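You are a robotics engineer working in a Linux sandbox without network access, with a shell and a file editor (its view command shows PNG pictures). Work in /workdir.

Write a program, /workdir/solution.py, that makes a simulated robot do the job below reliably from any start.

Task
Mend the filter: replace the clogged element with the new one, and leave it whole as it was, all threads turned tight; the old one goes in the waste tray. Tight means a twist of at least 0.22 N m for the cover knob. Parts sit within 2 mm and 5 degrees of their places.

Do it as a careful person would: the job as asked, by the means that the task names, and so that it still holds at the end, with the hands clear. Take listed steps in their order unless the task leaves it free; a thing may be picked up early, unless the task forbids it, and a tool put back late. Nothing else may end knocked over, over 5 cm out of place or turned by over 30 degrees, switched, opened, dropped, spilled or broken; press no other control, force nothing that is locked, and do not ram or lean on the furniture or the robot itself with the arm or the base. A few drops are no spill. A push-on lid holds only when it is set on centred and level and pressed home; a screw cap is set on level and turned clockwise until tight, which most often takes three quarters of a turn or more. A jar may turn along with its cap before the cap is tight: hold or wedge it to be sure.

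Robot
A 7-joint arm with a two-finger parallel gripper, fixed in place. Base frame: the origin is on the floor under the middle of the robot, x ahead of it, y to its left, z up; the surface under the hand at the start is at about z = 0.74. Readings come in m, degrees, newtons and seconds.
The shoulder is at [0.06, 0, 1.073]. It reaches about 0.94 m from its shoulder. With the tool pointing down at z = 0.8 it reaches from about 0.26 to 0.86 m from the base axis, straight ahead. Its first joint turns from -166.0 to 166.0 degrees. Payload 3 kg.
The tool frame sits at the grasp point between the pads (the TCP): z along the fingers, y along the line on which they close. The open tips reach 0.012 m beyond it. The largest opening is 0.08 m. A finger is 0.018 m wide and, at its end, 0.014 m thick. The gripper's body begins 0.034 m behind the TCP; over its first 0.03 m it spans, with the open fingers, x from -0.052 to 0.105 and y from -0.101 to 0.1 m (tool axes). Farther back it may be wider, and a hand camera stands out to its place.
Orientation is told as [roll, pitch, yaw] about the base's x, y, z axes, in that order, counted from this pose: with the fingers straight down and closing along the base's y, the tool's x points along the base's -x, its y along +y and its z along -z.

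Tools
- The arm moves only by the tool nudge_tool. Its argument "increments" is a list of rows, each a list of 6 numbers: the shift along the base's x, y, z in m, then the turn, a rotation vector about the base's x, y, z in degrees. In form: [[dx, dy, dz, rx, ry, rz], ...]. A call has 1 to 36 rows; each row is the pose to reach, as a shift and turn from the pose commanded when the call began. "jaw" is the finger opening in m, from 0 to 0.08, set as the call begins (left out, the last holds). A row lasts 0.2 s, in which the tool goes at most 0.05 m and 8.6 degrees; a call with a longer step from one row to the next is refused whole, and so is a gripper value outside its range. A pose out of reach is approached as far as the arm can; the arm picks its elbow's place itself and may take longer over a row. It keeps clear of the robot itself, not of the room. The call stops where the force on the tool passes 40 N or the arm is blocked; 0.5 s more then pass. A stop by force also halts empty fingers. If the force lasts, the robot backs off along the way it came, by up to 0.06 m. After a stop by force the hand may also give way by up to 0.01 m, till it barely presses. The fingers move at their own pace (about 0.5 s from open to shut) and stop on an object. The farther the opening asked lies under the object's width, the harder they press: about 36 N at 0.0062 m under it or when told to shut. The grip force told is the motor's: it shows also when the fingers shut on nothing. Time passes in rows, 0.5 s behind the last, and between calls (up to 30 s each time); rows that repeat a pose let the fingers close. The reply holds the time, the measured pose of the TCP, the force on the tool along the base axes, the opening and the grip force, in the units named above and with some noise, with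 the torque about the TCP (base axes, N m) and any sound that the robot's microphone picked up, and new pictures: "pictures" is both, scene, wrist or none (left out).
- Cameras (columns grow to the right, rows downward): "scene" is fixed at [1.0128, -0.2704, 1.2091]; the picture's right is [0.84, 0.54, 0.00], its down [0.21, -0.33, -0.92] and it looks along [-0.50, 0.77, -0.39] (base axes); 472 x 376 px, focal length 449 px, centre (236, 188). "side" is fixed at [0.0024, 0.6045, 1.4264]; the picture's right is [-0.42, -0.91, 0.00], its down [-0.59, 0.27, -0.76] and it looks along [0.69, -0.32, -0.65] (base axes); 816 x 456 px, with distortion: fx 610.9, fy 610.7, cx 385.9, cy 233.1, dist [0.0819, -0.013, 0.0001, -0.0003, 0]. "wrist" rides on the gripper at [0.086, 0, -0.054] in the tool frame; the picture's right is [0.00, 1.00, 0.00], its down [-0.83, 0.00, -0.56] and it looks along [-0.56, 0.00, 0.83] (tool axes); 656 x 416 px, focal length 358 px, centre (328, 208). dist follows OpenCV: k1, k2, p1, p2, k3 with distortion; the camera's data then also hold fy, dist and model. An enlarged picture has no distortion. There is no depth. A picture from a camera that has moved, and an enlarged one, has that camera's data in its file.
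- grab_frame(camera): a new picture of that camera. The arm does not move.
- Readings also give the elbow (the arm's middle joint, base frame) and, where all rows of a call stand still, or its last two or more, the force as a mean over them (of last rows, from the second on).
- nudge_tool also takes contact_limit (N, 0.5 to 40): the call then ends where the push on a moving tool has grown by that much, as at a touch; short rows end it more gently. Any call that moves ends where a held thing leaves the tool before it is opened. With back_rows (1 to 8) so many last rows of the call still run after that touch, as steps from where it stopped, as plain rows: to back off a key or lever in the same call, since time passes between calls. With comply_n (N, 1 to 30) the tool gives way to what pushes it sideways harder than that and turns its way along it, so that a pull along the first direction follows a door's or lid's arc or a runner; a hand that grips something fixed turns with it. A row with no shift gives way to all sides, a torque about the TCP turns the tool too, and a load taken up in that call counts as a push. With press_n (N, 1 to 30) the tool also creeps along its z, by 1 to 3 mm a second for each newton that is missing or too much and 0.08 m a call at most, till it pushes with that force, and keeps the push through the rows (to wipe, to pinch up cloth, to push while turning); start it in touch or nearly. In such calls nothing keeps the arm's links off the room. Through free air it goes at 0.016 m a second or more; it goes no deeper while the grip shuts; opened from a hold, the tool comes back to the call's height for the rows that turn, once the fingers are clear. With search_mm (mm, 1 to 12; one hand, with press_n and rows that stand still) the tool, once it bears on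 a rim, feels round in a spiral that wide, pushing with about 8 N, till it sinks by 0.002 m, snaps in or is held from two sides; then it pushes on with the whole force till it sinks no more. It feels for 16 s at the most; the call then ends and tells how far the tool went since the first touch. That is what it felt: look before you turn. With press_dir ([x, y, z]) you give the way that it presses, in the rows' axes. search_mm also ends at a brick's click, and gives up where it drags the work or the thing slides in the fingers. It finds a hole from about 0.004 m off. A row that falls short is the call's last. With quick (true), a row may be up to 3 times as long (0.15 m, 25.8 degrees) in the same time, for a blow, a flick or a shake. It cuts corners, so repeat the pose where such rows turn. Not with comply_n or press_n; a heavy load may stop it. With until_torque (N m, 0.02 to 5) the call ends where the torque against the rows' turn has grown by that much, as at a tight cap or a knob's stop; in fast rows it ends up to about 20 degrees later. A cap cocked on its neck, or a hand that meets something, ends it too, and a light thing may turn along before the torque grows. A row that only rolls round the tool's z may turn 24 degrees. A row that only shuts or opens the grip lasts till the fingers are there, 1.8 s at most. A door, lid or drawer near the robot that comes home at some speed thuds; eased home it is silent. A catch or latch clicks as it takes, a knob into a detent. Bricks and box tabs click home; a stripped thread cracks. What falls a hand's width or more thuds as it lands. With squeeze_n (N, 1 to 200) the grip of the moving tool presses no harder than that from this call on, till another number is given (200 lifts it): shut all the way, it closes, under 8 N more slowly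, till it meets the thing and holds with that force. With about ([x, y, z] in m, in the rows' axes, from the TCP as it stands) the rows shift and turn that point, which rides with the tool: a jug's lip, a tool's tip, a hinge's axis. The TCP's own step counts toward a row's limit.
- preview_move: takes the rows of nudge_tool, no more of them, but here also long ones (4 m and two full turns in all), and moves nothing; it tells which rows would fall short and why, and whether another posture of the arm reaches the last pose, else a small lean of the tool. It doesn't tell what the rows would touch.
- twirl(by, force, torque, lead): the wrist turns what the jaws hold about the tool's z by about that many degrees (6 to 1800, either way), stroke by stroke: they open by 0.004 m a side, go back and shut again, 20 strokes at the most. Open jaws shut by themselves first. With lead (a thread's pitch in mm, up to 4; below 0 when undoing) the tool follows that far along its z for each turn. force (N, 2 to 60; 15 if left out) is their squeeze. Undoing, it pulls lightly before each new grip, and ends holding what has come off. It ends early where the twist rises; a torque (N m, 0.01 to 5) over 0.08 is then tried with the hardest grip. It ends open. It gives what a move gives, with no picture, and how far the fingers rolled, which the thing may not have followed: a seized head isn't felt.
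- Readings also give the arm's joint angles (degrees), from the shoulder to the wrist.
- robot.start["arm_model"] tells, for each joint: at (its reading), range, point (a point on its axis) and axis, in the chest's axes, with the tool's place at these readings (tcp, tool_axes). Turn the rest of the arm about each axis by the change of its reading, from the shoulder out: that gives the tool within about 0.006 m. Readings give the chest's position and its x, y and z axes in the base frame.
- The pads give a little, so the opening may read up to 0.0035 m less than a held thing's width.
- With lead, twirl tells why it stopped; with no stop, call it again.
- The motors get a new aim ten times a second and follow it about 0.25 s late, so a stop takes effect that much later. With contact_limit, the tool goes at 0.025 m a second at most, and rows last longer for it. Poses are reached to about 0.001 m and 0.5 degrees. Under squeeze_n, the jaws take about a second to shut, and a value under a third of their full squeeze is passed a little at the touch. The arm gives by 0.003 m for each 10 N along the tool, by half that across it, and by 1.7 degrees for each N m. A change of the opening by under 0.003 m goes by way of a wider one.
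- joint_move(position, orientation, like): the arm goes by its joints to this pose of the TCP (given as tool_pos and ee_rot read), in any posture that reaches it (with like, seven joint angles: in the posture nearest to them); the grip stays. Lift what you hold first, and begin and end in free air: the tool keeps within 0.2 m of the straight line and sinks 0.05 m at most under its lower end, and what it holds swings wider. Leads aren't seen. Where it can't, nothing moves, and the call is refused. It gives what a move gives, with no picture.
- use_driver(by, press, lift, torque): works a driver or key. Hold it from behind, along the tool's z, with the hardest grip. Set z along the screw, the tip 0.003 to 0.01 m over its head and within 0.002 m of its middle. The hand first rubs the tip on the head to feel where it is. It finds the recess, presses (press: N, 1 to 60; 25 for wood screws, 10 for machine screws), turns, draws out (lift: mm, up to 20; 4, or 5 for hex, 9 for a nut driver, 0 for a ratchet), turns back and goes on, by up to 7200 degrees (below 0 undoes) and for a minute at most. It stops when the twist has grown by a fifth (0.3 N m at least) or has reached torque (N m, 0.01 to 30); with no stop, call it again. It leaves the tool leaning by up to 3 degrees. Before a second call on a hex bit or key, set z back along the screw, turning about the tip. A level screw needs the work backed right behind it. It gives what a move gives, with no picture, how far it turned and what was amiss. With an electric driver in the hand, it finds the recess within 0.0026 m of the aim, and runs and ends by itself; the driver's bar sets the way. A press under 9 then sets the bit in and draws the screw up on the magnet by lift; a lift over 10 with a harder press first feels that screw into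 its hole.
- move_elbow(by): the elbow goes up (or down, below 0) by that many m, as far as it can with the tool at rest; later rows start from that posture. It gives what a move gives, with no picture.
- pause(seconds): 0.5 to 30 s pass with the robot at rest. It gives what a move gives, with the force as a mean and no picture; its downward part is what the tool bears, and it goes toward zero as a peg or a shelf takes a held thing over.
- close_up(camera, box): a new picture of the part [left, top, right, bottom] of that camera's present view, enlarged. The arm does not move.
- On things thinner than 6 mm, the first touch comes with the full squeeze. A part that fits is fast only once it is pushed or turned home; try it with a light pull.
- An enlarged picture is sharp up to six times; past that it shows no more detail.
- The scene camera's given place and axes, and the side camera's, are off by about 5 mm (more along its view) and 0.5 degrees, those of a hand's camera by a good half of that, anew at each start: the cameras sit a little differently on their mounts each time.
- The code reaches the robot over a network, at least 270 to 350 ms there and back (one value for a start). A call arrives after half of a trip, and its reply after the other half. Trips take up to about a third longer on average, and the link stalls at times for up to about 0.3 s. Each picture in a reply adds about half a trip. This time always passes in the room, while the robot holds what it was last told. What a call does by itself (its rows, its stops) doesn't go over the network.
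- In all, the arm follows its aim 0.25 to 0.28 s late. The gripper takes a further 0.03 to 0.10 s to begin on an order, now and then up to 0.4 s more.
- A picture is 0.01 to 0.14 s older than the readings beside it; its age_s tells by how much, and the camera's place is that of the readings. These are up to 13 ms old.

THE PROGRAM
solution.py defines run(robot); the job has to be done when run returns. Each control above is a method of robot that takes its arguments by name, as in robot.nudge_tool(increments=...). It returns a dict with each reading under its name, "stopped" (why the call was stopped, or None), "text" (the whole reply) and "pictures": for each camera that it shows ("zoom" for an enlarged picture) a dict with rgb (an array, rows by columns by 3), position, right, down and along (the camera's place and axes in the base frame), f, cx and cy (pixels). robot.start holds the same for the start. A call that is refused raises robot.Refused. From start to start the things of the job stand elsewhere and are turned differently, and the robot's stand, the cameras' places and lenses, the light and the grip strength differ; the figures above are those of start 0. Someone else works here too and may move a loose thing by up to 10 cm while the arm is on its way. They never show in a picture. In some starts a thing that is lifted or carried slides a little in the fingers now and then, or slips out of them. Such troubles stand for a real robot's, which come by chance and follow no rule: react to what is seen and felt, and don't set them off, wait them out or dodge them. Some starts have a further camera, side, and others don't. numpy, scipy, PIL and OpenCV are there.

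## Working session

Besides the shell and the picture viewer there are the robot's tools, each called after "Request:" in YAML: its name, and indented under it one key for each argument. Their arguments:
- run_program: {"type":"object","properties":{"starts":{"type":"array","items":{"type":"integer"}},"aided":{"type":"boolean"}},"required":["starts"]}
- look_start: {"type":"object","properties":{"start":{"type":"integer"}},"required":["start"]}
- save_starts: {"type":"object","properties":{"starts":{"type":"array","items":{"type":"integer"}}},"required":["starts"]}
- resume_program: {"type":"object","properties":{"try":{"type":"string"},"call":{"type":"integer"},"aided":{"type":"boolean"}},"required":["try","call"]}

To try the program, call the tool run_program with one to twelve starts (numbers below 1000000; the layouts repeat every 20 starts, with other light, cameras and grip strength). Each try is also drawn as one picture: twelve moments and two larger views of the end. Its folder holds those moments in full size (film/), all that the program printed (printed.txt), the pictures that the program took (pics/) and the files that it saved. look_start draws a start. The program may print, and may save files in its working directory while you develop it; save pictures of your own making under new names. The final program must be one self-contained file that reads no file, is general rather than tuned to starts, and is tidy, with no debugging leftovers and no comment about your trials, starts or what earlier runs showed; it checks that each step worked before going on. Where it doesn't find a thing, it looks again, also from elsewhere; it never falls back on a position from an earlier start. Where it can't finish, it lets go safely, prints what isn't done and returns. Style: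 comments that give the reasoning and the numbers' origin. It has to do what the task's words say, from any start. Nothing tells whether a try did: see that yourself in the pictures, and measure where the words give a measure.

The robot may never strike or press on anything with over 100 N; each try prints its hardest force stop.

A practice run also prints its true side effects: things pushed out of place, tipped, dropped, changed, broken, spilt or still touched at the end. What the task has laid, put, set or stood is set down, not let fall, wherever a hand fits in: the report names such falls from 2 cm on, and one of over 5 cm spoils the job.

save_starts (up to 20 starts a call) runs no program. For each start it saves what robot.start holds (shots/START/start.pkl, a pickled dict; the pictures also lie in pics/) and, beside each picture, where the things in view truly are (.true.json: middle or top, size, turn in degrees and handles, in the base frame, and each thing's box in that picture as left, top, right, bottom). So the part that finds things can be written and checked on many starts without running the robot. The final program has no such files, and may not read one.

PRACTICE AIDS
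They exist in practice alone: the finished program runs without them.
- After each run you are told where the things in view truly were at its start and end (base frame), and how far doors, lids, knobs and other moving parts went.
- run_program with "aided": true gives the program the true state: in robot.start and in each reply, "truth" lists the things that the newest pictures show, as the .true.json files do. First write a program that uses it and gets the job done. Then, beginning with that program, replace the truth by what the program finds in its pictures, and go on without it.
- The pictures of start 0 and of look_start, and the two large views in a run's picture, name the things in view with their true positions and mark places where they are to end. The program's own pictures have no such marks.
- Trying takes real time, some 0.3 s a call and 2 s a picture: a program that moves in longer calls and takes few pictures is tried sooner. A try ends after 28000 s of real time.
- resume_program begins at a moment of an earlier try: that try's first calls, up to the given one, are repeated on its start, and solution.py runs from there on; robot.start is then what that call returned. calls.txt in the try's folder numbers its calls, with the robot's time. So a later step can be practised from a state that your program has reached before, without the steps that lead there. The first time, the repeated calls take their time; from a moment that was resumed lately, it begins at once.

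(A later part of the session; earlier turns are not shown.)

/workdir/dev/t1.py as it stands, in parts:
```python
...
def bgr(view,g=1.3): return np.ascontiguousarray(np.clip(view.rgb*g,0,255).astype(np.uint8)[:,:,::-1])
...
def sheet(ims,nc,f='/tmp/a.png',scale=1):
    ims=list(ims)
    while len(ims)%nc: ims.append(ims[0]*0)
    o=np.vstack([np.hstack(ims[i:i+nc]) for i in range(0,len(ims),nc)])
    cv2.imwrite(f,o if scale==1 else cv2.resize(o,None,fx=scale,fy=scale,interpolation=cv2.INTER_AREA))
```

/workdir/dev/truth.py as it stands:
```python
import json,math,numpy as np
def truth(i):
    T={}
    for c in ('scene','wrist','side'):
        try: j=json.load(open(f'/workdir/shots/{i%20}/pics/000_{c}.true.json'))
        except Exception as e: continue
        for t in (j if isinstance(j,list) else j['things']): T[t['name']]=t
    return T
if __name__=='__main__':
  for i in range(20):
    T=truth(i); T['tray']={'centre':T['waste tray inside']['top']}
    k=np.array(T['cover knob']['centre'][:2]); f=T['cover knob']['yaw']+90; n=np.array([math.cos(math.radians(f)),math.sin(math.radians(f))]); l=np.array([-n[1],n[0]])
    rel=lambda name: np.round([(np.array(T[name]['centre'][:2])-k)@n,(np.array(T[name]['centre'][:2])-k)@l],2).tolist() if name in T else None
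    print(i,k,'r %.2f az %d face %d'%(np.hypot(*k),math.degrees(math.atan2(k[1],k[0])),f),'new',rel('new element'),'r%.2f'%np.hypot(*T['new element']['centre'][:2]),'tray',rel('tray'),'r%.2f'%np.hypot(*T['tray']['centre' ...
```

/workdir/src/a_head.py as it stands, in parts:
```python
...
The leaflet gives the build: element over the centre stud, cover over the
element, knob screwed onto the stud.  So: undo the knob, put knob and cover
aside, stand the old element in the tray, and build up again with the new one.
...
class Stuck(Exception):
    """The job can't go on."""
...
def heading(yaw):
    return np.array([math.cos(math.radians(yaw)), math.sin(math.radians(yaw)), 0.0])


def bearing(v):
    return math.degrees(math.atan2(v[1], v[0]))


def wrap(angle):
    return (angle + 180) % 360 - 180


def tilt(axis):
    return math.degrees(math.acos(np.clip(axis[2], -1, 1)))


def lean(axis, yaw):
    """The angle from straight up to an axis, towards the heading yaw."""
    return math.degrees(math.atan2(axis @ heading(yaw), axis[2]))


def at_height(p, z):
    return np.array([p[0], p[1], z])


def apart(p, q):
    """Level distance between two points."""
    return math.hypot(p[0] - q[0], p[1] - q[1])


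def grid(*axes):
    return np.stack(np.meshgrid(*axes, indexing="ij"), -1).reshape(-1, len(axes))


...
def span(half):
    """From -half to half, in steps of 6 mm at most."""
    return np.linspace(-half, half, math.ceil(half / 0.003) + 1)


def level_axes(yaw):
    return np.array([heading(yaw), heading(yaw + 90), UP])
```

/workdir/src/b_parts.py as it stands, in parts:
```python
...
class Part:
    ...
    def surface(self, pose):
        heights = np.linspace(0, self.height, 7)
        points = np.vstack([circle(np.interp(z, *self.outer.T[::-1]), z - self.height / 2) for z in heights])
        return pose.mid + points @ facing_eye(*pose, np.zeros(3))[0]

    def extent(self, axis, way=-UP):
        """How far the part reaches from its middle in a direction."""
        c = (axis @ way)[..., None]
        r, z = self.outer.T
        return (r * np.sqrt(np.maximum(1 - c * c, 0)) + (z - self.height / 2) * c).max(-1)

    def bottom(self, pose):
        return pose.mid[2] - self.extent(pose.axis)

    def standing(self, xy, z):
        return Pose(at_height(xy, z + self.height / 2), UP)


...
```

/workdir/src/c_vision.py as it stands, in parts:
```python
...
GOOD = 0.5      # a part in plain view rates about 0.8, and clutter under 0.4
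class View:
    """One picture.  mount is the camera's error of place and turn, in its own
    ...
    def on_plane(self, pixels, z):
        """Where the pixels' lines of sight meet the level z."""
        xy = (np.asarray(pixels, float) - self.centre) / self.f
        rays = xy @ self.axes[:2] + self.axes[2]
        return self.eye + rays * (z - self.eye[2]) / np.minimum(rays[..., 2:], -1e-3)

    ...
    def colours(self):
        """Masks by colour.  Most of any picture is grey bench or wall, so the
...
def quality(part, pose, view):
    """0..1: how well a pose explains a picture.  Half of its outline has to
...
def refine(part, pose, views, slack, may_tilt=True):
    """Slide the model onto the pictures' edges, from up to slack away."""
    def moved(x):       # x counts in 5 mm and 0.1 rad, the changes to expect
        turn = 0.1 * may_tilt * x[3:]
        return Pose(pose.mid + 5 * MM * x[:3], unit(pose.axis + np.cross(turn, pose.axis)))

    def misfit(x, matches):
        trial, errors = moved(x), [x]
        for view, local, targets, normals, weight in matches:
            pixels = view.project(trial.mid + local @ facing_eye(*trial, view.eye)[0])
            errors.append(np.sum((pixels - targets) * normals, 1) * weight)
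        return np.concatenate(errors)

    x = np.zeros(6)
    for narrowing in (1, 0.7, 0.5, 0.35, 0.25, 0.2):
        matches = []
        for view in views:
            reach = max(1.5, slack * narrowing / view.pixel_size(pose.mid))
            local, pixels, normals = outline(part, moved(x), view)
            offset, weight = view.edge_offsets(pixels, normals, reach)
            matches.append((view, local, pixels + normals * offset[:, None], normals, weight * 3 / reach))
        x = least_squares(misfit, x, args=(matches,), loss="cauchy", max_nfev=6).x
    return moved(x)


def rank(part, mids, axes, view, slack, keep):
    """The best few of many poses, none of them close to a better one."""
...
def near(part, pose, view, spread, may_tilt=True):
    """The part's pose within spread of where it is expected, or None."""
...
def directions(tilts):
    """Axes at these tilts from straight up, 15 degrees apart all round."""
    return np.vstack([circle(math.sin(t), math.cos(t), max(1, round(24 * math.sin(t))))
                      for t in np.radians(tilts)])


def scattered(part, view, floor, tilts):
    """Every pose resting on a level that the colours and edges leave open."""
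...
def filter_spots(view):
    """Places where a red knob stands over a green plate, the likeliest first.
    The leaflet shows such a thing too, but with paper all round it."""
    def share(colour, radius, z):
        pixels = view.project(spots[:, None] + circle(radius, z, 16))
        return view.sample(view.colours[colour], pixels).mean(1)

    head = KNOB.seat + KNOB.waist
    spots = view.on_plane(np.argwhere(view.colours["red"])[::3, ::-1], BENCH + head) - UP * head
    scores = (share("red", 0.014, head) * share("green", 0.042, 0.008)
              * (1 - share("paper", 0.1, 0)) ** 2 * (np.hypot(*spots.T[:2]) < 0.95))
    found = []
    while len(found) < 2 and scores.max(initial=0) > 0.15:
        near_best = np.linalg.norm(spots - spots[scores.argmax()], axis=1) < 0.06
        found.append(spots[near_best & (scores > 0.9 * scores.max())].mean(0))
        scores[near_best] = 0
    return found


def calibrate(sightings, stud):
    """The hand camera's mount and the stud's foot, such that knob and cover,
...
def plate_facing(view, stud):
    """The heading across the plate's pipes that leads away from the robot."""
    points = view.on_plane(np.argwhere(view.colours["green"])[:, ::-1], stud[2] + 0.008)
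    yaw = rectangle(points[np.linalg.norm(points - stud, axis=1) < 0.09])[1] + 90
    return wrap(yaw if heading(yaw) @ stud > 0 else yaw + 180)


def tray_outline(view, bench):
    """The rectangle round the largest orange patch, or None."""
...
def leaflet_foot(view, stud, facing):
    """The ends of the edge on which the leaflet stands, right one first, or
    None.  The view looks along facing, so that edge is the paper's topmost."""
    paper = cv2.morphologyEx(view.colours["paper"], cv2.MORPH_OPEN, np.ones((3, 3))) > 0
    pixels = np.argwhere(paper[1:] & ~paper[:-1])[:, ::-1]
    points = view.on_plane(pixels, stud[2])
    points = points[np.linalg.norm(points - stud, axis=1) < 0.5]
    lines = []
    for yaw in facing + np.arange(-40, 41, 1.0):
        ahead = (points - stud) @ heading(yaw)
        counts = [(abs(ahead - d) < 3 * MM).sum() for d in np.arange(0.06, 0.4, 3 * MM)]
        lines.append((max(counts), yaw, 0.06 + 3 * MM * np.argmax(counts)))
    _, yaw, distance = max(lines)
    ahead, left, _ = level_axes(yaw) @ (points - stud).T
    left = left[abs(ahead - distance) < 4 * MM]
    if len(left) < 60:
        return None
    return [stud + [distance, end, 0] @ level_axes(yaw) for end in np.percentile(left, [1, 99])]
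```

View /tmp/a.png

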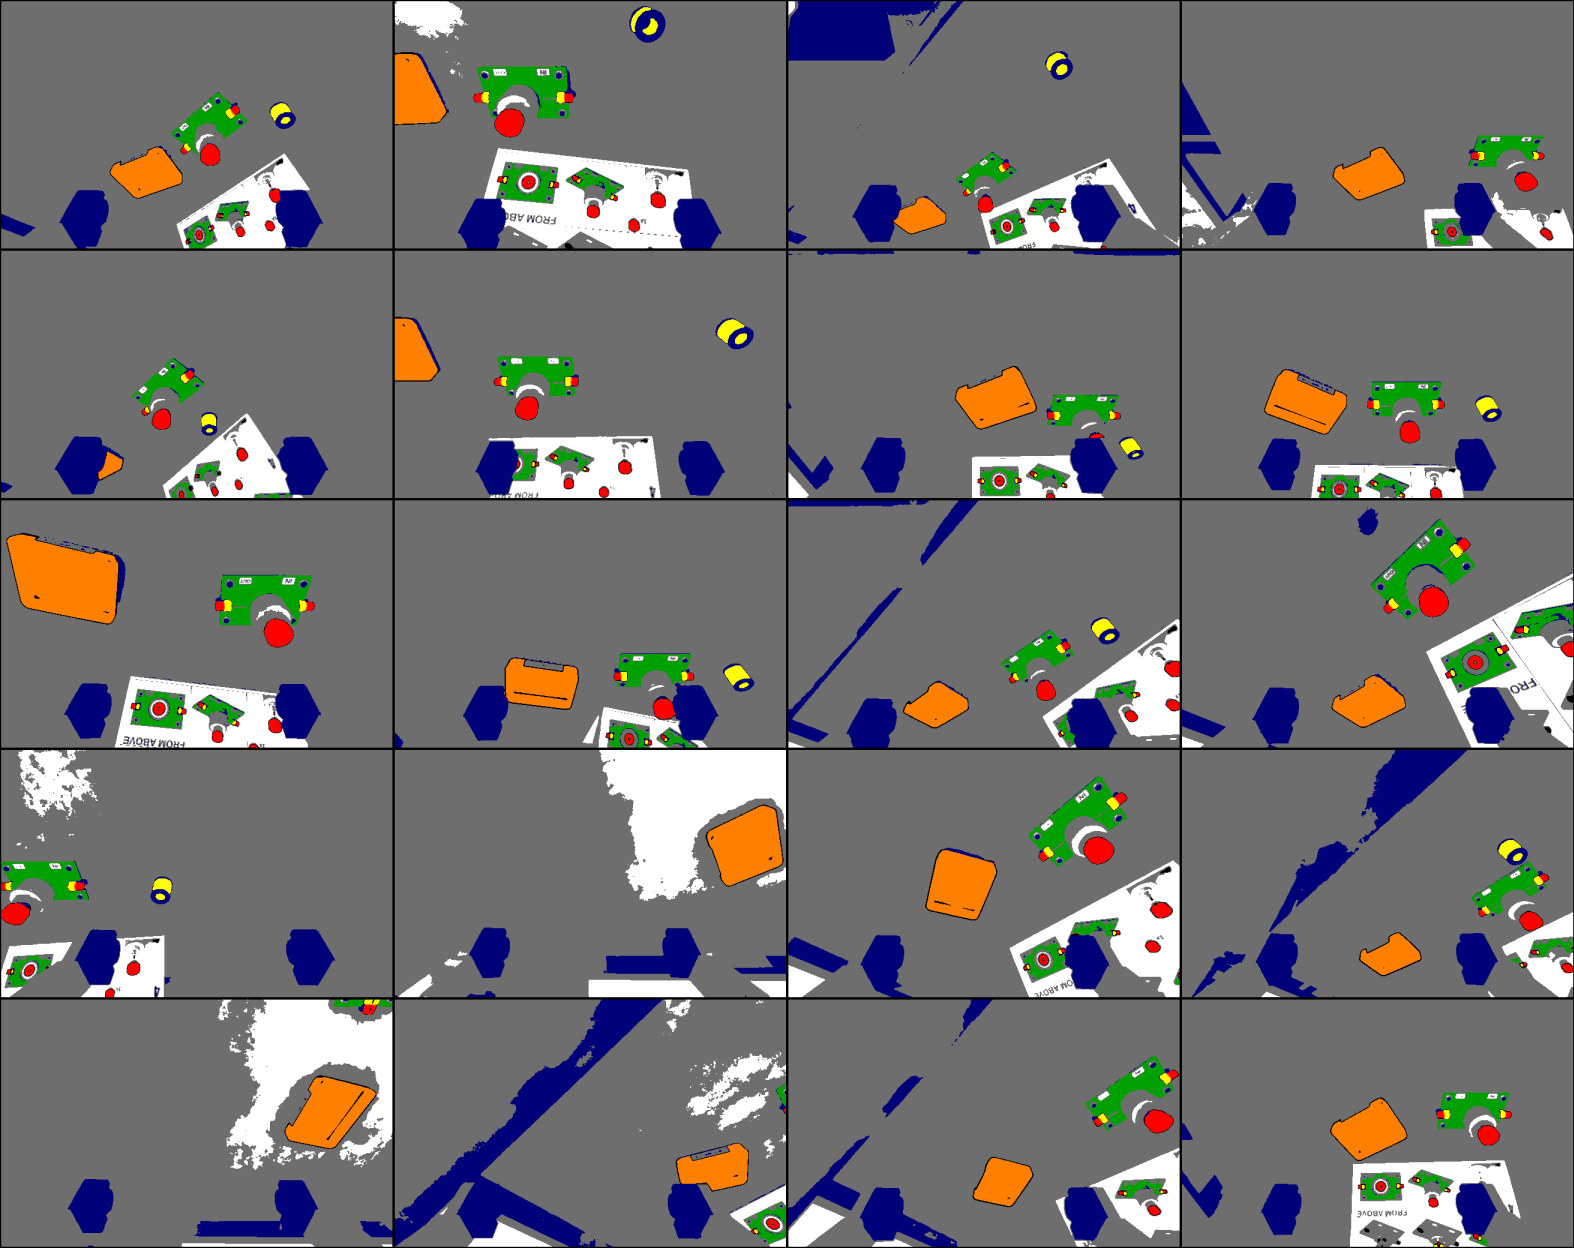

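```bash
cd /workdir; python3 - <<'E'
s=open('/workdir/src/c_vision.py').read()
s=s.replace('''    paper = cv2.morphologyEx(view.colours["paper"], cv2.MORPH_OPEN, np.ones((3, 3))) > 0
    pixels = np.argwhere(paper[1:] & ~paper[:-1])[:, ::-1]
    points = view.on_plane(pixels, stud[2])
''','''    # A sharp step in brightness tells the paper from a well lit patch of bench.
    grey = view.rgb.mean(2)
    steps = (grey[4:] > 1.3 * grey[:-4]) & (view.colours["paper"][4:] * view.colours["metal"][:-4] > 0)
    points = view.on_plane(np.argwhere(steps)[:, ::-1] + [0, 2], stud[2])
''').replace('if len(left) < 60:','if len(left) < 200:      # some 3 pixels a column, so about 7 cm of edge')
s=s.replace('* (1 - share("paper", 0.1, 0)) ** 2 *','* (1 - 0.7 * share("paper", 0.1, 0)) *')
s=s.replace('scores.max(initial=0) > 0.15','scores.max(initial=0) > 0.12')
open('/workdir/src/c_vision.py','w').write(s)
E
cat > src/d_hand.py <<'E'
# ----------------------------------------------------------------- the hand

PALM = 0.034            # the gripper's body begins this far behind the TCP
LOWEST = 0.017          # TCP over the bench that keeps leaning fingertips clear
LEANS = (-33, 55)       # beyond these pitches the body meets the bench first
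SQUEEZE = 30            # the most that every gripper gives
TOUCH = 4               # well over the noise of the force reading


def orientation(yaw, pitch):
    """From fingers down: pitch lifts the camera, which then looks along yaw."""
    return Rotation.from_euler("yz", [pitch, yaw], degrees=True)


def tool_axes(turn):
    return turn.apply(np.diag([-1.0, 1.0, -1.0]))


def finger_boxes(opening):
    """(lowest, highest) corners in tool axes: the tips, then their shanks."""
    return [np.sort([[-x, side * (opening / 2 + inner), back], [x, side * (opening / 2 + outer), front]], 0)
            for x, inner, outer, back, front in ((0.009, 0, 0.015, -0.012, 0.012),
                                                 (0.011, 0.003, 0.027, -PALM, -0.008))
            for side in (1, -1)]


def clearance(place, turn, opening, points):
    """The hand's distance from the nearest of the points, negative inside."""
    palm = [[-0.035, -0.101, -0.25], [0.035, 0.101, -PALM]]
    camera = [[-0.052, -0.06, -0.25], [0.105, 0.06, -0.04]]
    boxes = np.array(finger_boxes(opening) + [palm, camera])
    local = ((points - place) @ tool_axes(turn).T)[:, None]
    gaps = np.maximum(boxes[:, 0] - local, local - boxes[:, 1])
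    return (np.linalg.norm(np.maximum(gaps, 0), axis=2) + np.minimum(gaps.max(2), 0)).min(initial=1)


class Hand:
    """Moves to absolute poses.  The robot takes steps from the pose that it
    was last told, which it doesn't report, so that aim is tracked here."""

    def __init__(self, robot):
        self.robot, self.reading = robot, robot.start
        self.mount = np.zeros(6)
        self.held_width = None
        self.aim, self.aim_turn = self.place, self.turn
        _, self.pitch, self.yaw = self.reading["ee_rot"]

    @property
    def place(self):
        return np.array(self.reading["tool_pos"])

    @property
    def turn(self):
        return Rotation.from_euler("xyz", self.reading["ee_rot"], degrees=True)

    def call(self, control, **arguments):
        """Returns why the call was stopped, or an empty text."""
        self.reading = getattr(self.robot, control)(**arguments)
        stopped = self.reading["stopped"] or ""
        # The joints stick by about 1 mm, so making up the whole error would
        # hunt; half of it a call settles.  A large error means a stop.
        error = self.place - self.aim
        self.aim = self.aim + error * (1 if stopped or np.linalg.norm(error) > 5 * MM else 0.5)
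        if (self.turn * self.aim_turn.inv()).magnitude() > math.radians(0.7):
            self.aim_turn = self.turn
        if self.held_width and self.reading["width"] < self.held_width / 2:
            raise Dropped
        if self.held_width and "left the tool" in stopped:
            raise Dropped
        return stopped

    def swing(self, place, yaw):
        """The shortest turn to yaw that keeps the last joint off its stops."""
        low, high = self.robot.start["arm_model"]["range"][6]
        roll = self.reading["joint angles"][6] + wrap(bearing(place) - bearing(self.aim))
        short = wrap(yaw - self.yaw)
        ways = [short] if abs(short) < 10 else [short, short - math.copysign(360, short)]
        return min(ways, key=lambda way: max(low + 25 - (roll - way), roll - way - high + 25, 0))

    def move(self, place, yaw=None, pitch=None, pace=0.03, touch=None):
        """Go straight there, pace a row; False if stopped or out of reach."""
        start, from_yaw, from_pitch = self.aim, self.yaw, self.pitch
        swing = 0 if yaw is None else self.swing(place, yaw)
        nod = 0 if pitch is None else pitch - from_pitch
        count = math.ceil(max(np.linalg.norm(place - start) / pace, math.hypot(swing, nod) / 6.5, 1))
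        # 26 rows keep a call's turn under the half turn where its sense is lost.
        for shares in np.array_split(np.arange(1, count + 1) / count, math.ceil(count / 26)):
            places = start + np.outer(shares, place - start)
            turns = [orientation(from_yaw + s * swing, from_pitch + s * nod) for s in shares]
            rows = [[*(p - self.aim), *(t * self.aim_turn.inv()).as_rotvec(degrees=True)]
                    for p, t in zip(places, turns)]
            self.aim, self.aim_turn = places[-1], turns[-1]
            self.yaw, self.pitch = from_yaw + shares[-1] * swing, from_pitch + shares[-1] * nod
            try:
                limit = {"contact_limit": touch} if touch else {}
                stopped = self.call("nudge_tool", increments=np.array(rows).tolist(), **limit)
            finally:
                if (self.aim_turn * turns[-1].inv()).magnitude() > math.radians(3):
                    _, self.pitch, self.yaw = self.reading["ee_rot"]
            if stopped or "out of reach" in self.reading["text"]:
                return False
        return True

    def rise(self, z, touch=None):
        return self.aim[2] > z - 2 * MM or self.move(at_height(self.aim, z), pace=0.015, touch=touch)

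    def reaches(self, place, yaw, pitch):
        """Whether the arm gets there by way of 0.1 m above it."""
        turns = [orientation(self.yaw + s * self.swing(place, yaw), self.pitch + s * (pitch - self.pitch))
                 for s in (1 / 3, 2 / 3, 1, 1)]
        over = place + 0.1 * UP - self.aim
        rows = [[*shift, *(t * self.aim_turn.inv()).as_rotvec(degrees=True)]
                for shift, t in zip((over / 3, 2 * over / 3, over, place - self.aim), turns)]
        return "fall short" not in self.robot.preview_move(increments=np.array(rows).tolist())["text"]

    def stay(self, rows=3, **arguments):
        return self.call("nudge_tool", increments=[[0.0] * 6] * rows, **arguments)

    def open(self, opening=0.08):
        self.held_width = None
        if abs(self.reading["width"] - opening) > 2 * MM:
            self.stay(jaw=opening)

    def shut(self, width):
        """Grip; False if what is between the fingers isn't that wide."""
        self.stay(5, jaw=0, squeeze_n=SQUEEZE)
        # The pads give, so the opening may read up to 3.5 mm under the width.
        if abs(self.reading["width"] - width) < 4 * MM:
            self.held_width = width
        return self.held_width is not None

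    def twirl(self, **arguments):
        self.held_width = None
        stopped = self.call("twirl", **arguments)
        self.aim, self.aim_turn, self.yaw = self.place, self.turn, self.reading["ee_rot"][2]
        return stopped

    def look(self, past_fingers=True):
        picture = self.robot.grab_frame(camera="wrist")["pictures"]["wrist"]
        fingers = [self.place + grid(*box.T) @ tool_axes(self.turn)
                   for box in finger_boxes(self.reading["width"]) if past_fingers]
        return View(picture, self.mount, fingers)

    def camera_offset(self, distance, yaw, pitch):
        """From a point to the TCP, for the point to show at that distance a
        little over the picture's middle, clear of the fingers and their load."""
        camera, sight = np.array([0.086, 0, -0.054]), np.array([-0.47, 0, 0.88])
        return -(camera + distance * sight) @ tool_axes(orientation(yaw, pitch))


E
cat > src/e_job.py <<'E'
# ------------------------------------------------------------------ the job

TRIES = 8
TIGHT = 0.35            # N m: 0.22 is asked for, and the reading is good to 0.05


def opening_for(part):
    return min(0.08, 2 * part.radius + 0.02)


def rest_pitch(part, angle):
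    """The hand's pitch for setting down a part that sits in the fingers at
    this angle, and a cost that grows with the handling still to come."""
    rests = {0: 0, 180: 0 if part.reversible else 80, 90: 40, -90: 40}
    if part is OLD:
        rests = dict.fromkeys(rests, 0)     # it may lie in the tray
    options = []
    for rest, cost in rests.items():
        wanted = wrap(rest - angle)
        pitch = float(np.clip(wanted, *LEANS))
        # The knob topples soonest, at 27 degrees; this allows half of that.
        options.append((cost + 3 * abs(wanted - pitch) + 0.02 * abs(pitch), pitch))
    return min(options)


class Job:
    def __init__(self, robot):
        self.robot, self.hand = robot, Hand(robot)
        self.stud = np.array([0, 0, BENCH])     # its axis, at the bench's level
        self.facing = 0.0
        self.leaflet = self.tray = None
        self.poses = {}         # where each part was last seen
        self.seats = {}         # where each sat in the filter, seen from the grip
        self.grip = None        # the held part's pose in the tool's axes

    @property
    def bench(self):
        return self.stud[2]

    # -- keeping clear

    def on_stud(self, pose):
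        return apart(pose.mid, self.stud) < 0.012

    def seated(self, part, pose, tolerance=1.5 * MM):
        return (apart(pose.mid, self.stud) < 2 * MM and min(tilt(pose.axis), 180 - tilt(pose.axis)) < 5
                and abs(pose.mid[2] - self.seats[part][2]) < tolerance)

    def leaflet_points(self):
        if not self.leaflet:
            return np.zeros((0, 3))
        right, left = self.leaflet
        slope = heading(bearing(left - right) - 90) * LEAFLET_DEPTH + UP * LEAFLET_HEIGHT
        # Its ends may have been out of view, so it is taken half as wide again.
        shares = grid(np.linspace(-0.25, 1.25, 60), np.linspace(0, 1, 40))
        return right + shares @ [left - right, slope]

    def under_leaflet(self, points):
        if not self.leaflet:
            return np.zeros(len(points), bool)
        right, left = self.leaflet
        along, towards, _ = level_axes(bearing(left - right)) @ (points - right).T
        return (towards < 0) & (along > 0) & (along < apart(left, right))

    def obstacles(self, part):
        """Points on everything known, but for this part."""
        clouds = [self.stud + BASE @ level_axes(self.facing), self.leaflet_points()]
        if part not in self.poses or not self.on_stud(self.poses[part]):
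            clouds.append(self.stud + STUD)
        if self.tray:
            middle, yaw = self.tray
            (a, b), z = TRAY_HALF, [TRAY_RIM]
            rim = np.vstack([grid(span(a), [-b, b], z), grid([-a, a], span(b), z)])
            clouds.append(middle + rim @ level_axes(yaw))
        return np.vstack(clouds + [other.surface(pose) for other, pose in self.poses.items() if other is not part])

    def travel(self, place, yaw, pitch=0):
        """Up, across and down, but no lower than clears the whole filter."""
        hand = self.hand
        # Fingertips 3 cm over the knob, or a load 2 cm over the stud: twice
        # what it slides.  A load that is tipped on the way sweeps lower.
        safe = self.bench + KNOB.seat + KNOB.height + 0.042
        if self.grip:
            part, pose = self.load()
            hang = hand.place[2] - part.bottom(pose) + 0.015 * (abs(pitch - hand.pitch) > 10)
            safe = self.bench + STUD_TOP + 0.02 + max(hang, LOWEST)
        hand.rise(safe)
        return hand.move(at_height(place, max(place[2], safe)), yaw, pitch)

    # -- looking

    def look_at(self, point, distance, yaw=None, pitch=0):
        yaw = self.facing if yaw is None else yaw
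        place = point + self.hand.camera_offset(distance, yaw, pitch)
        radius = math.hypot(*place[:2])
        place[:2] *= np.clip(radius, 0.33, 0.79) / radius       # well inside the reach
        while clearance(place, orientation(yaw, pitch), 0.08, self.leaflet_points()) < 0.025:
            place += 0.01 * (UP - heading(self.facing))
        self.travel(place, yaw, pitch)
        return self.hand.look()

    def search_views(self, centre):
        """A wide view of a place, then views round it, then from aside."""
        for ahead, left, swing in ((0, 0, 0), (0, 0.22, 0), (0, -0.22, 0), (-0.18, 0, 0),
                                   (0, 0, 70), (0, 0, -70), (-0.1, 0.35, 0), (-0.1, -0.35, 0)):
            spot = at_height(centre, self.bench) + [ahead, left, 0] @ level_axes(self.facing)
            yield self.look_at(spot, 0.32, self.facing + swing)

    def find_filter(self):
        def rough_places():
            for camera in ("wrist", "scene"):
                yield from filter_spots(View(self.robot.start["pictures"][camera]))
            for self.facing in (0, 40, -40, 80, -80):
                yield from filter_spots(self.look_at(at_height(0.6 * heading(self.facing), BENCH), 0.45))

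        for rough in rough_places():
            self.facing = bearing(rough)
            # From this height the hand passes over the leaflet, not yet found.
            survey = self.look_at(rough + 0.04 * UP, 0.38)
            if any(self.measure_filter(survey, spot) for spot in filter_spots(survey)[:1]):
                return
        raise Stuck("the filter wasn't found")

    def measure_filter(self, survey, stud):
        """Look at it from all sides; that calibrates the hand camera too."""
        def sight(view, spread):
            poses = [near(part, part.standing(stud, stud[2] + part.seat), view, spread, may_tilt=False)
                     for part in (KNOB, COVER)]
            return [(part, pose, view) for part, pose in zip((KNOB, COVER), poses) if pose]

        sightings = sight(survey, 0.015)
        if not sightings:
            return False
        self.facing = plate_facing(survey, stud)
        self.leaflet = leaflet_foot(survey, stud, self.facing)
        for swing, pitch in ((0, 0), (70, 0), (-70, 0), (0, -35)):
            view = self.look_at(stud + 0.08 * UP, 0.17, self.facing + swing, pitch)
            sightings += sight(view, 0.012)
            mount, stud = calibrate(sightings, stud)
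            self.hand.mount = mount
        if len(sightings) < 6:
            self.hand.mount = np.zeros(6)
            return False
        self.stud = stud
        for part in (KNOB, COVER, OLD):
            self.poses[part] = part.standing(stud, self.bench + part.seat)
        return True

    def find_tray(self):
        start = self.tray[0] if self.tray else self.stud
        for view in self.search_views(start):
            for _ in range(3):      # aim at what shows of it, till all of it does
                box = tray_outline(view, self.bench)
                if box is None:
                    break
                middle = at_height(box[0], self.bench)
                if np.all(abs(box[2] - TRAY_HALF - 0.005) < 0.015):
                    self.tray = middle, box[1]
                    return
                view = self.look_at(middle, 0.3)
        raise Stuck("the waste tray wasn't found")

    def guesses(self, part, view, floor, tilts):
        """Poses that explain one view, the best first."""
        mids, axes = scattered(part, view, floor, tilts)
        free = ~self.under_leaflet(mids) & (np.linalg.norm(mids - self.stud, axis=1) < 0.7)
        starts = rank(part, mids[free], axes[free], view, 3 * MM, 8) if free.any() else []
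        # It may also hang on the stud, at any height and askew.
        mids = self.stud + grid([0], [0], np.arange(part.seat, 0.1, 3 * MM) + part.height / 2)
        axes = directions([0, 12, 25, 180])
        starts += rank(part, np.tile(mids, (len(axes), 1)), axes.repeat(len(mids), 0), view, 3 * MM, 2)
        fits = [refine(part, start, [view], 4 * MM) for start in starts]
        rated = sorted(((quality(part, fit, view), fit) for fit in fits), key=lambda r: -r[0])
        return [fit for score, fit in rated if score > GOOD]

    def confirm(self, part, guess, view):
        """One view leaves the distance open; a second from aside settles it."""
        for swing in (50, -50):
            second = self.look_at(guess.mid, 0.2, self.hand.yaw + swing)
            pose = near(part, guess, second, 0.02)
            if pose:
                pose = refine(part, pose, [view, second], 3 * MM)
                if min(quality(part, pose, v) for v in (view, second)) > GOOD:
                    return pose
        return None

    def search(self, part, centre):
        for view in self.search_views(centre):
            # Standing or lying on the bench first, then leaning on something.
            for floor, tilts in ((0, (0, 90, 180)), (0.012, range(15, 180, 15))):
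                tilts = [t for t in tilts if t <= 90 or not part.reversible]
                for guess in self.guesses(part, view, self.bench + floor, tilts)[:1]:
                    pose = self.confirm(part, guess, view)
                    if pose:
                        return pose
        raise Stuck(f"the {part.name} wasn't found")

    def locate(self, part):
        """Look where the part was last, and search if it isn't there."""
        last = self.poses.get(part)
        pose = last and near(part, last, self.look_at(last.mid, 0.18), 0.01)
        pose = pose or self.search(part, last.mid if last else self.stud)
        if part.reversible and pose.axis[2] < 0:
            pose = Pose(pose.mid, -pose.axis)
        self.poses[part] = pose
        return pose

    # -- picking up and putting down

    def load(self):
        """The held part, and its pose as the last look at it gives it."""
        part, (mid, axis) = self.grip
        axes = tool_axes(self.hand.turn)
        return part, Pose(self.hand.place + mid @ axes, axis @ axes)

    def note_grip(self, part, pose):
        axes = tool_axes(self.hand.turn)
        self.grip = part, Pose(axes @ (pose.mid - self.hand.place), axes @ pose.axis)

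    def check_grip(self):
        """Look at the held part, which may have slid; None if it isn't made out."""
        part, expected = self.load()
        view = self.hand.look(past_fingers=False)
        pose = near(part, expected, view, 0.008) or near(part, expected, view, 0.018)
        if pose:
            self.note_grip(part, pose)
        return pose

    def grip_angle(self):
        """The held part's lean when the fingers point straight down."""
        axis = self.grip[1].axis
        angle = math.degrees(math.atan2(-axis[0], -axis[2]))
        return angle if abs(angle) > 2 else 0       # the fit is good to 1 degree

    def release(self):
        part, self.poses[part] = self.load()
        self.grip = None
        self.hand.open(opening_for(part))

    def grip_place(self, part, pose, yaw, pitch):
        in_line = abs(lean(pose.axis, yaw) - pitch) < 10
        height = part.grip_at if in_line else part.waist
        if part is OLD and not self.on_stud(pose):
            height = min(height, part.height - 0.01)
        place = pose.mid + pose.axis * (height - part.height / 2)
        back = -tool_axes(orientation(yaw, pitch))[2]
        behind = (pose.mid - place) @ back + part.extent(pose.axis, back)
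        place = place + back * max(0, behind - PALM + 0.005)
        floor = STUD_TOP - PALM + 0.003 if self.on_stud(pose) else LOWEST
        return at_height(place, max(place[2], self.bench + floor))

    def plan_grip(self, part, pose):
        """(yaw, pitch, opening) that has room and leaves the least to do."""
        off_level = min(tilt(pose.axis), 180 - tilt(pose.axis))
        if self.on_stud(pose) and off_level < 6:
            return self.facing, 0, opening_for(part)
        # The pads have to meet the round side, so the axis lies between them.
        yaws = self.facing + np.arange(0, 360, 15) if off_level < 6 else bearing(pose.axis) + np.array([0, 180])
        points = self.obstacles(part)
        points = points[np.linalg.norm(points - pose.mid, axis=1) < 0.25]
        plans = []
        for yaw in yaws:
            angle = lean(pose.axis, yaw) if off_level > 6 else 180 * round(tilt(pose.axis) / 180)
            for pitch in {0, -15, 20, 40, *LEANS, np.clip(angle, *LEANS)}:
                place = self.grip_place(part, pose, yaw, pitch)
                cost = rest_pitch(part, angle - pitch)[0] + 0.03 * abs(wrap(yaw - self.facing)) + 0.1 * abs(pitch)
                cost += 10 * (part is not OLD and abs(angle - pitch) > 5)       # needs a second grip
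                for extra, opening in ((0, opening_for(part)), (3, 2 * part.radius + 0.008)):
                    room = clearance(place, orientation(yaw, pitch), opening, points)
                    plans.append((cost + extra + max(0, 8 - room / MM) ** 2, yaw, pitch, opening))
        for _, yaw, pitch, opening in sorted(plans)[:60]:
            if self.hand.reaches(self.grip_place(part, pose, yaw, pitch), yaw, pitch):
                return yaw, pitch, opening
        raise Stuck(f"the {part.name} is out of reach")

    def grasp(self, part, pose):
        """Shut the fingers on a part, if it is still there when they come."""
        hand = self.hand
        yaw, pitch, opening = self.plan_grip(part, pose)
        hand.open(opening)
        place = self.grip_place(part, pose, yaw, pitch)
        self.travel(place, yaw, pitch)
        if not all(hand.move(place + above * UP, pace=0.005, touch=TOUCH) for above in (0.03, 0.012, 0)):
            if hand.place[2] > place[2] + 4 * MM:
                return False
        pose = near(part, pose, hand.look(past_fingers=False), 0.008)
        if not pose:
            return False
        place = self.grip_place(part, pose, yaw, pitch)
        if np.linalg.norm(place - hand.place) > 1.5 * MM:
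            hand.move(place, pace=0.002, touch=TOUCH)
        if not hand.shut(2 * part.radius):
            hand.open(opening)
            return False
        self.note_grip(part, pose)
        self.poses[part] = self.check_grip() or pose
        return True

    def unscrew(self):
        """A call makes about 2.5 turns, and the thread has about 6."""
        self.grip = None
        for _ in range(7):
            if "come off" in self.hand.twirl(by=-1800, force=SQUEEZE, lead=-THREAD_LEAD):
                if not self.hand.shut(2 * KNOB.radius):
                    return False
                self.note_grip(KNOB, Pose(self.hand.place - UP * (KNOB.grip_at - KNOB.height / 2), UP))
                return True
        raise Stuck("the knob doesn't come off")

    def pick_up(self, part, pose):
        hand = self.hand
        if not self.grasp(part, pose):
            return False
        self.seats.setdefault(part, self.poses[part].mid)
        if part is KNOB and self.on_stud(pose) and not self.unscrew():
            return False
        # The heaviest part weighs about 1 N; at 12 N something holds it.
        clear = self.bench + STUD_TOP + 0.02 - part.bottom(self.load()[1])
        if not hand.rise(hand.place[2] + clear, touch=12):
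            self.release()
            return False
        self.check_grip()
        return True

    def well_held(self):
        """In line with the fingers, and at least 5 mm of it between them."""
        part, (mid, _) = self.grip
        height = part.height / 2 + mid[2]
        return abs(self.grip_angle()) < 8 and part.grip_at - 6 * MM < height < part.grip_at + 0.011

    def take(self, part, pose):
        """Pick a part up so that it can be fitted.  Otherwise it is stood in
        the open, nearer to upright, for the next try."""
        if not self.pick_up(part, pose):
            return False
        if self.well_held():
            return True
        self.park()
        return False

    def set_down(self, spot, yaw, pitch):
        """Lower the held part onto a level place; False if it met something else."""
        hand = self.hand
        offset = self.grip[1].mid @ tool_axes(orientation(yaw, pitch))
        self.travel(spot - offset, yaw, pitch)
        for above, pace in ((0.015, 0.005), (-0.005, 0.002), (-0.005, 0.002)):
            self.check_grip()
            part, pose = self.load()
            gap = part.bottom(pose) - spot[2]
            if not hand.move(hand.aim - UP * (gap - above), pace=pace, touch=TOUCH):
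                self.check_grip()
                # The fingertips may land first, with the part just over the ground.
                if part.bottom(self.load()[1]) - spot[2] < 6 * MM:
                    self.release()
                    return True
        return False

    def park(self):
        """Stand the held part on free bench, before the filter if there is room."""
        part = self.grip[0]
        pitch = rest_pitch(part, self.grip_angle())[1]
        del self.poses[part]
        points = self.obstacles(part)
        plans = []
        # The bench goes on for some 0.25 m before the filter.
        for ahead, left in grid([-0.11, -0.135, -0.16], np.arange(-0.24, 0.25, 0.04)):
            spot = self.stud + [ahead, left, 0] @ level_axes(self.facing)
            close = points[np.linalg.norm(points - spot, axis=1) < 0.25]
            gap = np.hypot(*(close - spot).T[:2]).min(initial=1) - part.radius
            for swing in (0, 90, -90, 180):
                room = clearance(spot + part.waist * UP, orientation(self.facing + swing, pitch), 0.08, close)
                cost = (100 * apart(spot, self.stud) + 0.02 * abs(swing)
                        + max(0, 20 - room / MM) + max(0, 45 - gap / MM) + 100 * self.in_tray(spot, 0))
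                plans.append((cost, ahead, left, self.facing + swing))
        tried = []
        for _, ahead, left, yaw in sorted(plans)[:60]:
            spot = self.stud + [ahead, left, 0] @ level_axes(self.facing)
            if all(apart(spot, t) > 0.06 for t in tried) and self.hand.reaches(spot + part.waist * UP, yaw, pitch):
                if self.set_down(spot, yaw, pitch):
                    return
                tried.append(spot)
        raise Stuck(f"there is no room to put the {part.name} down")

    def in_tray(self, point, margin):
        middle, yaw = self.tray
        return bool(np.all(abs(level_axes(yaw) @ (point - middle))[:2] < TRAY_HALF - margin))

    # -- the steps; each is one try, and tells whether it worked

    def prepare(self):
        self.hand.open()
        self.find_filter()
        self.locate(NEW)
        self.find_tray()
        return True

    def put_aside(self, part):
        if not self.pick_up(part, self.locate(part)):
            return False
        self.park()
        return not self.on_stud(self.locate(part))

    def discard(self):
        if not self.pick_up(OLD, self.locate(OLD)):
            return False
        self.seats[NEW] = self.seats[OLD]
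        for _ in range(3):
            self.find_tray()
            middle, _ = self.tray
            # Its near half, if the middle is at the end of the reach.
            inward = np.clip(math.hypot(*middle[:2]) - 0.8, 0, 0.025)
            spot = middle - inward * heading(bearing(middle)) + UP * TRAY_FLOOR
            yaw, pitch = bearing(middle), rest_pitch(OLD, self.grip_angle())[1]
            # Leaning out gains reach; the element rights itself from up to 39 degrees.
            leans = [p for p in pitch - np.arange(0, 21, 5) if self.hand.reaches(spot + UP * OLD.height, yaw, p)]
            if leans and self.set_down(spot, yaw, leans[0]):
                return self.in_waste()
        self.park()
        return False

    def in_waste(self):
        self.find_tray()
        return self.in_tray(self.locate(OLD).mid, 0.01)

    def lower_onto_stud(self, part):
        """Bring the held part down in line with where it, or its like, sat."""
        hand = self.hand

        def place_for(foot):
            mid = at_height(self.seats[part], self.seats[part][2] + foot - part.seat)
            return mid - self.grip[1].mid @ tool_axes(orientation(self.facing, pitch))

        def home():
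            return hand.place[2] < max(place_for(rest)[2], lowest) + 2 * MM

        pitch = -self.grip_angle()
        rest = THREAD_START if part is KNOB else part.seat
        lowest = self.bench + STUD_TOP - PALM + 2 * MM      # the palm stays off the stud
        self.travel(place_for(STUD_TOP), self.facing, pitch)
        # Short steps down, since each one takes out half of the arm's error.
        for above in (0.015, 0.01, 0.006, 0.003):
            if above in (0.015, 0.006):
                self.check_grip()
            if not hand.move(place_for(part.entry + above), pace=0.004, touch=TOUCH):
                return False
        goal = place_for(rest - 3 * MM)
        hand.move(at_height(goal, max(goal[2], lowest)), pace=0.002, touch=TOUCH)
        if not home():      # on a chamfer: push on, and give way to the side
            hand.stay(8, press_n=8, comply_n=2)
        if not home():      # on the rim: feel for the hole
            hand.stay(press_n=10, search_mm=4)
        self.check_grip()
        return home()

    def fit(self, part):
        pose = self.locate(part)
        if self.fitted(part, pose):
            return True
        if not self.take(part, pose):
            return False
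        for _ in range(3):
            if self.lower_onto_stud(part):
                self.release()
                return self.fitted(part, self.locate(part))
        self.park()
        return False

    def fitted(self, part, pose):
        if part is KNOB:
            return self.on_stud(pose) and tilt(pose.axis) < 8 and part.bottom(pose) < self.bench + STUD_TOP - 3 * MM
        return self.seated(part, pose, 2 * MM)

    def tighten(self):
        """Run the knob down.  A twist that comes with the knob still high is a
        crossed thread or a part askew, so the knob then comes off again."""
        if not self.fit(KNOB) or not self.grasp(KNOB, self.poses[KNOB]):
            return False
        self.hand.stay(press_n=4)
        self.grip = None
        twisted = any("torque asked for" in self.hand.twirl(by=1800, force=20, lead=THREAD_LEAD, torque=TIGHT)
                      for _ in range(5))
        self.hand.open()
        if self.seated(KNOB, self.locate(KNOB)):
            return twisted
        if self.put_aside(KNOB):
            self.persist(self.fit, COVER)
        return False

    def check_waste(self):
        return self.in_waste() or self.discard()

    def persist(self, step, *arguments):
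        for _ in range(TRIES):
            try:
                if step(*arguments):
                    return
            except Dropped:
                part, pose = self.load()
                print(f"The {part.name} slipped out of the fingers; looking for it.")
                self.release()
                self.poses[part] = part.standing(pose.mid, self.bench)
        raise Stuck(f"it didn't work in {TRIES} tries")

    def withdraw(self):
        """Put down what is held, and take the hand clear."""
        try:
            if self.grip:
                self.park()
        except (Dropped, Stuck):
            self.hand.move(at_height(self.hand.aim, self.bench + LOWEST), pace=0.003, touch=TOUCH)
        self.hand.open()
        self.hand.rise(self.bench + 0.25)


def run(robot):
    job = Job(robot)
    steps = [("find the filter, the new element and the tray", job.prepare),
             ("undo the knob", job.put_aside, KNOB),
             ("take the cover off", job.put_aside, COVER),
             ("put the clogged element in the tray", job.discard),
             ("fit the new element", job.fit, NEW),
             ("fit the cover", job.fit, COVER),
             ("screw the knob on tight", job.tighten),
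             ("see that the clogged element is still in the tray", job.check_waste)]
    try:
        while steps:
            job.persist(*steps[0][1:])
            print(f"Done: {steps.pop(0)[0]}.")
    except (Stuck, robot.Refused) as trouble:
        print(f"Stopped, as {trouble}. Not done: {'; '.join(step[0] for step in steps)}.")
    job.withdraw()
E
cat > dev/t9.py <<'E'
exec(open('/workdir/dev/t1.py').read())
D='/workdir/runs/011_start3'; m=np.load('/tmp/m3.npy')
class R: start=pickle.load(open('/workdir/shots/3/start.pkl','rb'))
job=Job(R); job.stud=np.array([0.5897,-0.0495,0.74])
def view(d,fing=True):
    turn=Rotation.from_euler('xyz',d['rot'],degrees=True)
    return View(d['pic'],m,[d['tool']+grid(*b.T)@tool_axes(turn) for b in finger_boxes(d['width']) if fing])
sv=view(load(D,'survey')[0]); job.facing=plate_facing(sv,job.stud); job.leaflet=leaflet_foot(sv,job.stud,job.facing); print(job.facing,job.leaflet,filter_spots(sv))
names={KNOB:'cover knob',COVER:'filter cover',NEW:'new element',OLD:'clogged element'}
ims=[]
for tag,i in [('survey',0),('all',0),('old_on',6),('knob_lying',0),('cover_fell',0)]:
    d=load(D,tag)[i]; v=view(d); ims.append(np.where(v.clear[...,None]>0,bgr(v),bgr(v)//2+np.uint8([100,0,0])))
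    for part in names:
        t=time.time(); G=GOOD; GOOD=0.25
        g=job.guesses(part,v,0.74,(0,90,180) if not part.reversible else (0,90)); GOOD=G
        tr=d['truth'].get(names[part])
        print(tag,part.name,'%.1fs'%(time.time()-t),[(round(quality(part,p,v),2),int(1000*np.linalg.norm(p.mid-tr['centre'])) if tr else None,int(tilt(p.axis))) for p in g[:5]],tr and tr.get('tilt'))
sheet(ims,3,scale=0.8)
E
python3 dev/t9.py
```

```text
0.8705220222473145 [array([ 0.82321803, -0.21346367,  0.74      ]), array([0.81688287, 0.20347026, 0.74      ])] [array([ 0.59148679, -0.04974929,  0.74      ])]
survey knob 0.6s [(np.float64(0.77), 1, 5), (np.float64(0.67), 13, 24), (np.float64(0.46), 101, 87), (np.float64(0.45), 80, 7), (np.float64(0.43), 85, 87)] 0
survey cover 5.5s [(np.float64(0.67), 9, 179), (np.float64(0.6), 1, 0), (np.float64(0.53), 637, 177), (np.float64(0.51), 25, 178), (np.float64(0.49), 18, 14)] 0
survey new element 0.6s [(np.float64(0.76), 4, 0), (np.float64(0.53), 28, 91), (np.float64(0.51), 28, 88), (np.float64(0.38), 4, 86), (np.float64(0.38), 4, 94)] 0
survey clogged element 0.6s [] None
all knob 0.6s [(np.float64(0.59), 3, 95), (np.float64(0.52), 11, 90), (np.float64(0.46), 8, 176), (np.float64(0.43), 13, 10), (np.float64(0.41), 23, 89)] 90
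all cover 6.1s [(np.float64(0.71), 0, 90), (np.float64(0.58), 439, 6), (np.float64(0.5), 164, 174), (np.float64(0.5), 543, 81), (np.float64(0.43), 169, 30)] 90
all new element 0.6s [(np.float64(0.71), 7, 89), (np.float64(0.7), 7, 90), (np.float64(0.46), 22, 89), (np.float64(0.45), 22, 90), (np.float64(0.35), 8, 89)] 90
all clogged element 0.7s [(np.float64(0.67), 1, 176), (np.float64(0.66), 2, 3), (np.float64(0.57), 12, 29), (np.float64(0.44), 9, 85), (np.float64(0.44), 53, 89)] 0
old_on knob 0.6s [] 0
old_on cover 3.1s [(np.float64(0.43), 155, 177), (np.float64(0.43), 147, 10), (np.float64(0.38), 146, 178), (np.float64(0.36), 157, 11), (np.float64(0.35), 148, 89)] 0
old_on new element 0.9s [] 0
old_on clogged element 1.3s [(np.float64(0.6), 0, 179), (np.float64(0.6), 0, 0), (np.float64(0.51), 8, 3), (np.float64(0.39), 9, 1), (np.float64(0.36), 10, 1)] 0
knob_lying knob 1.0s [(np.float64(0.76), 1, 82), (np.float64(0.67), 10, 91), (np.float64(0.5), 1, 5), (np.float64(0.49), 8, 172), (np.float64(0.36), 7, 85)] 90
knob_lying cover 4.3s [(np.float64(0.35), 214, 91), (np.float64(0.33), 191, 88), (np.float64(0.29), 192, 92), (np.float64(0.28), 167, 5), (np.float64(0.28), 158, 30)] 0
knob_lying new element 0.9s [(np.float64(0.42), 14, 91), (np.float64(0.4), 13, 88), (np.float64(0.32), 19, 0), (np.float64(0.29), 13, 95), (np.float64(0.28), 17, 89)] 0
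knob_lying clogged element 1.3s [(np.float64(0.53), 1, 179), (np.float64(0.52), 10, 27), (np.float64(0.43), 17, 7), (np.float64(0.42), 35, 100), (np.float64(0.41), 20, 1)] 0
cover_fell knob 0.9s [(np.float64(0.81), 6, 90), (np.float64(0.78), 13, 89), (np.float64(0.64), 13, 177), (np.float64(0.51), 12, 87), (np.float64(0.5), 13, 85)] 90
cover_fell cover 3.3s [(np.float64(0.84), 0, 90), (np.float64(0.48), 11, 94), (np.float64(0.46), 5, 91), (np.float64(0.34), 7, 177), (np.float64(0.33), 155, 29)] 90
cover_fell new element 0.6s [(np.float64(0.63), 27, 99), (np.float64(0.63), 27, 80), (np.float64(0.55), 25, 83), (np.float64(0.55), 25, 96), (np.float64(0.5), 21, 87)] 0
cover_fell clogged element 0.8s [(np.float64(0.58), 1, 179), (np.float64(0.57), 5, 0), (np.float64(0.41), 2, 21), (np.float64(0.41), 25, 86), (np.float64(0.4), 26, 93)] 0
```

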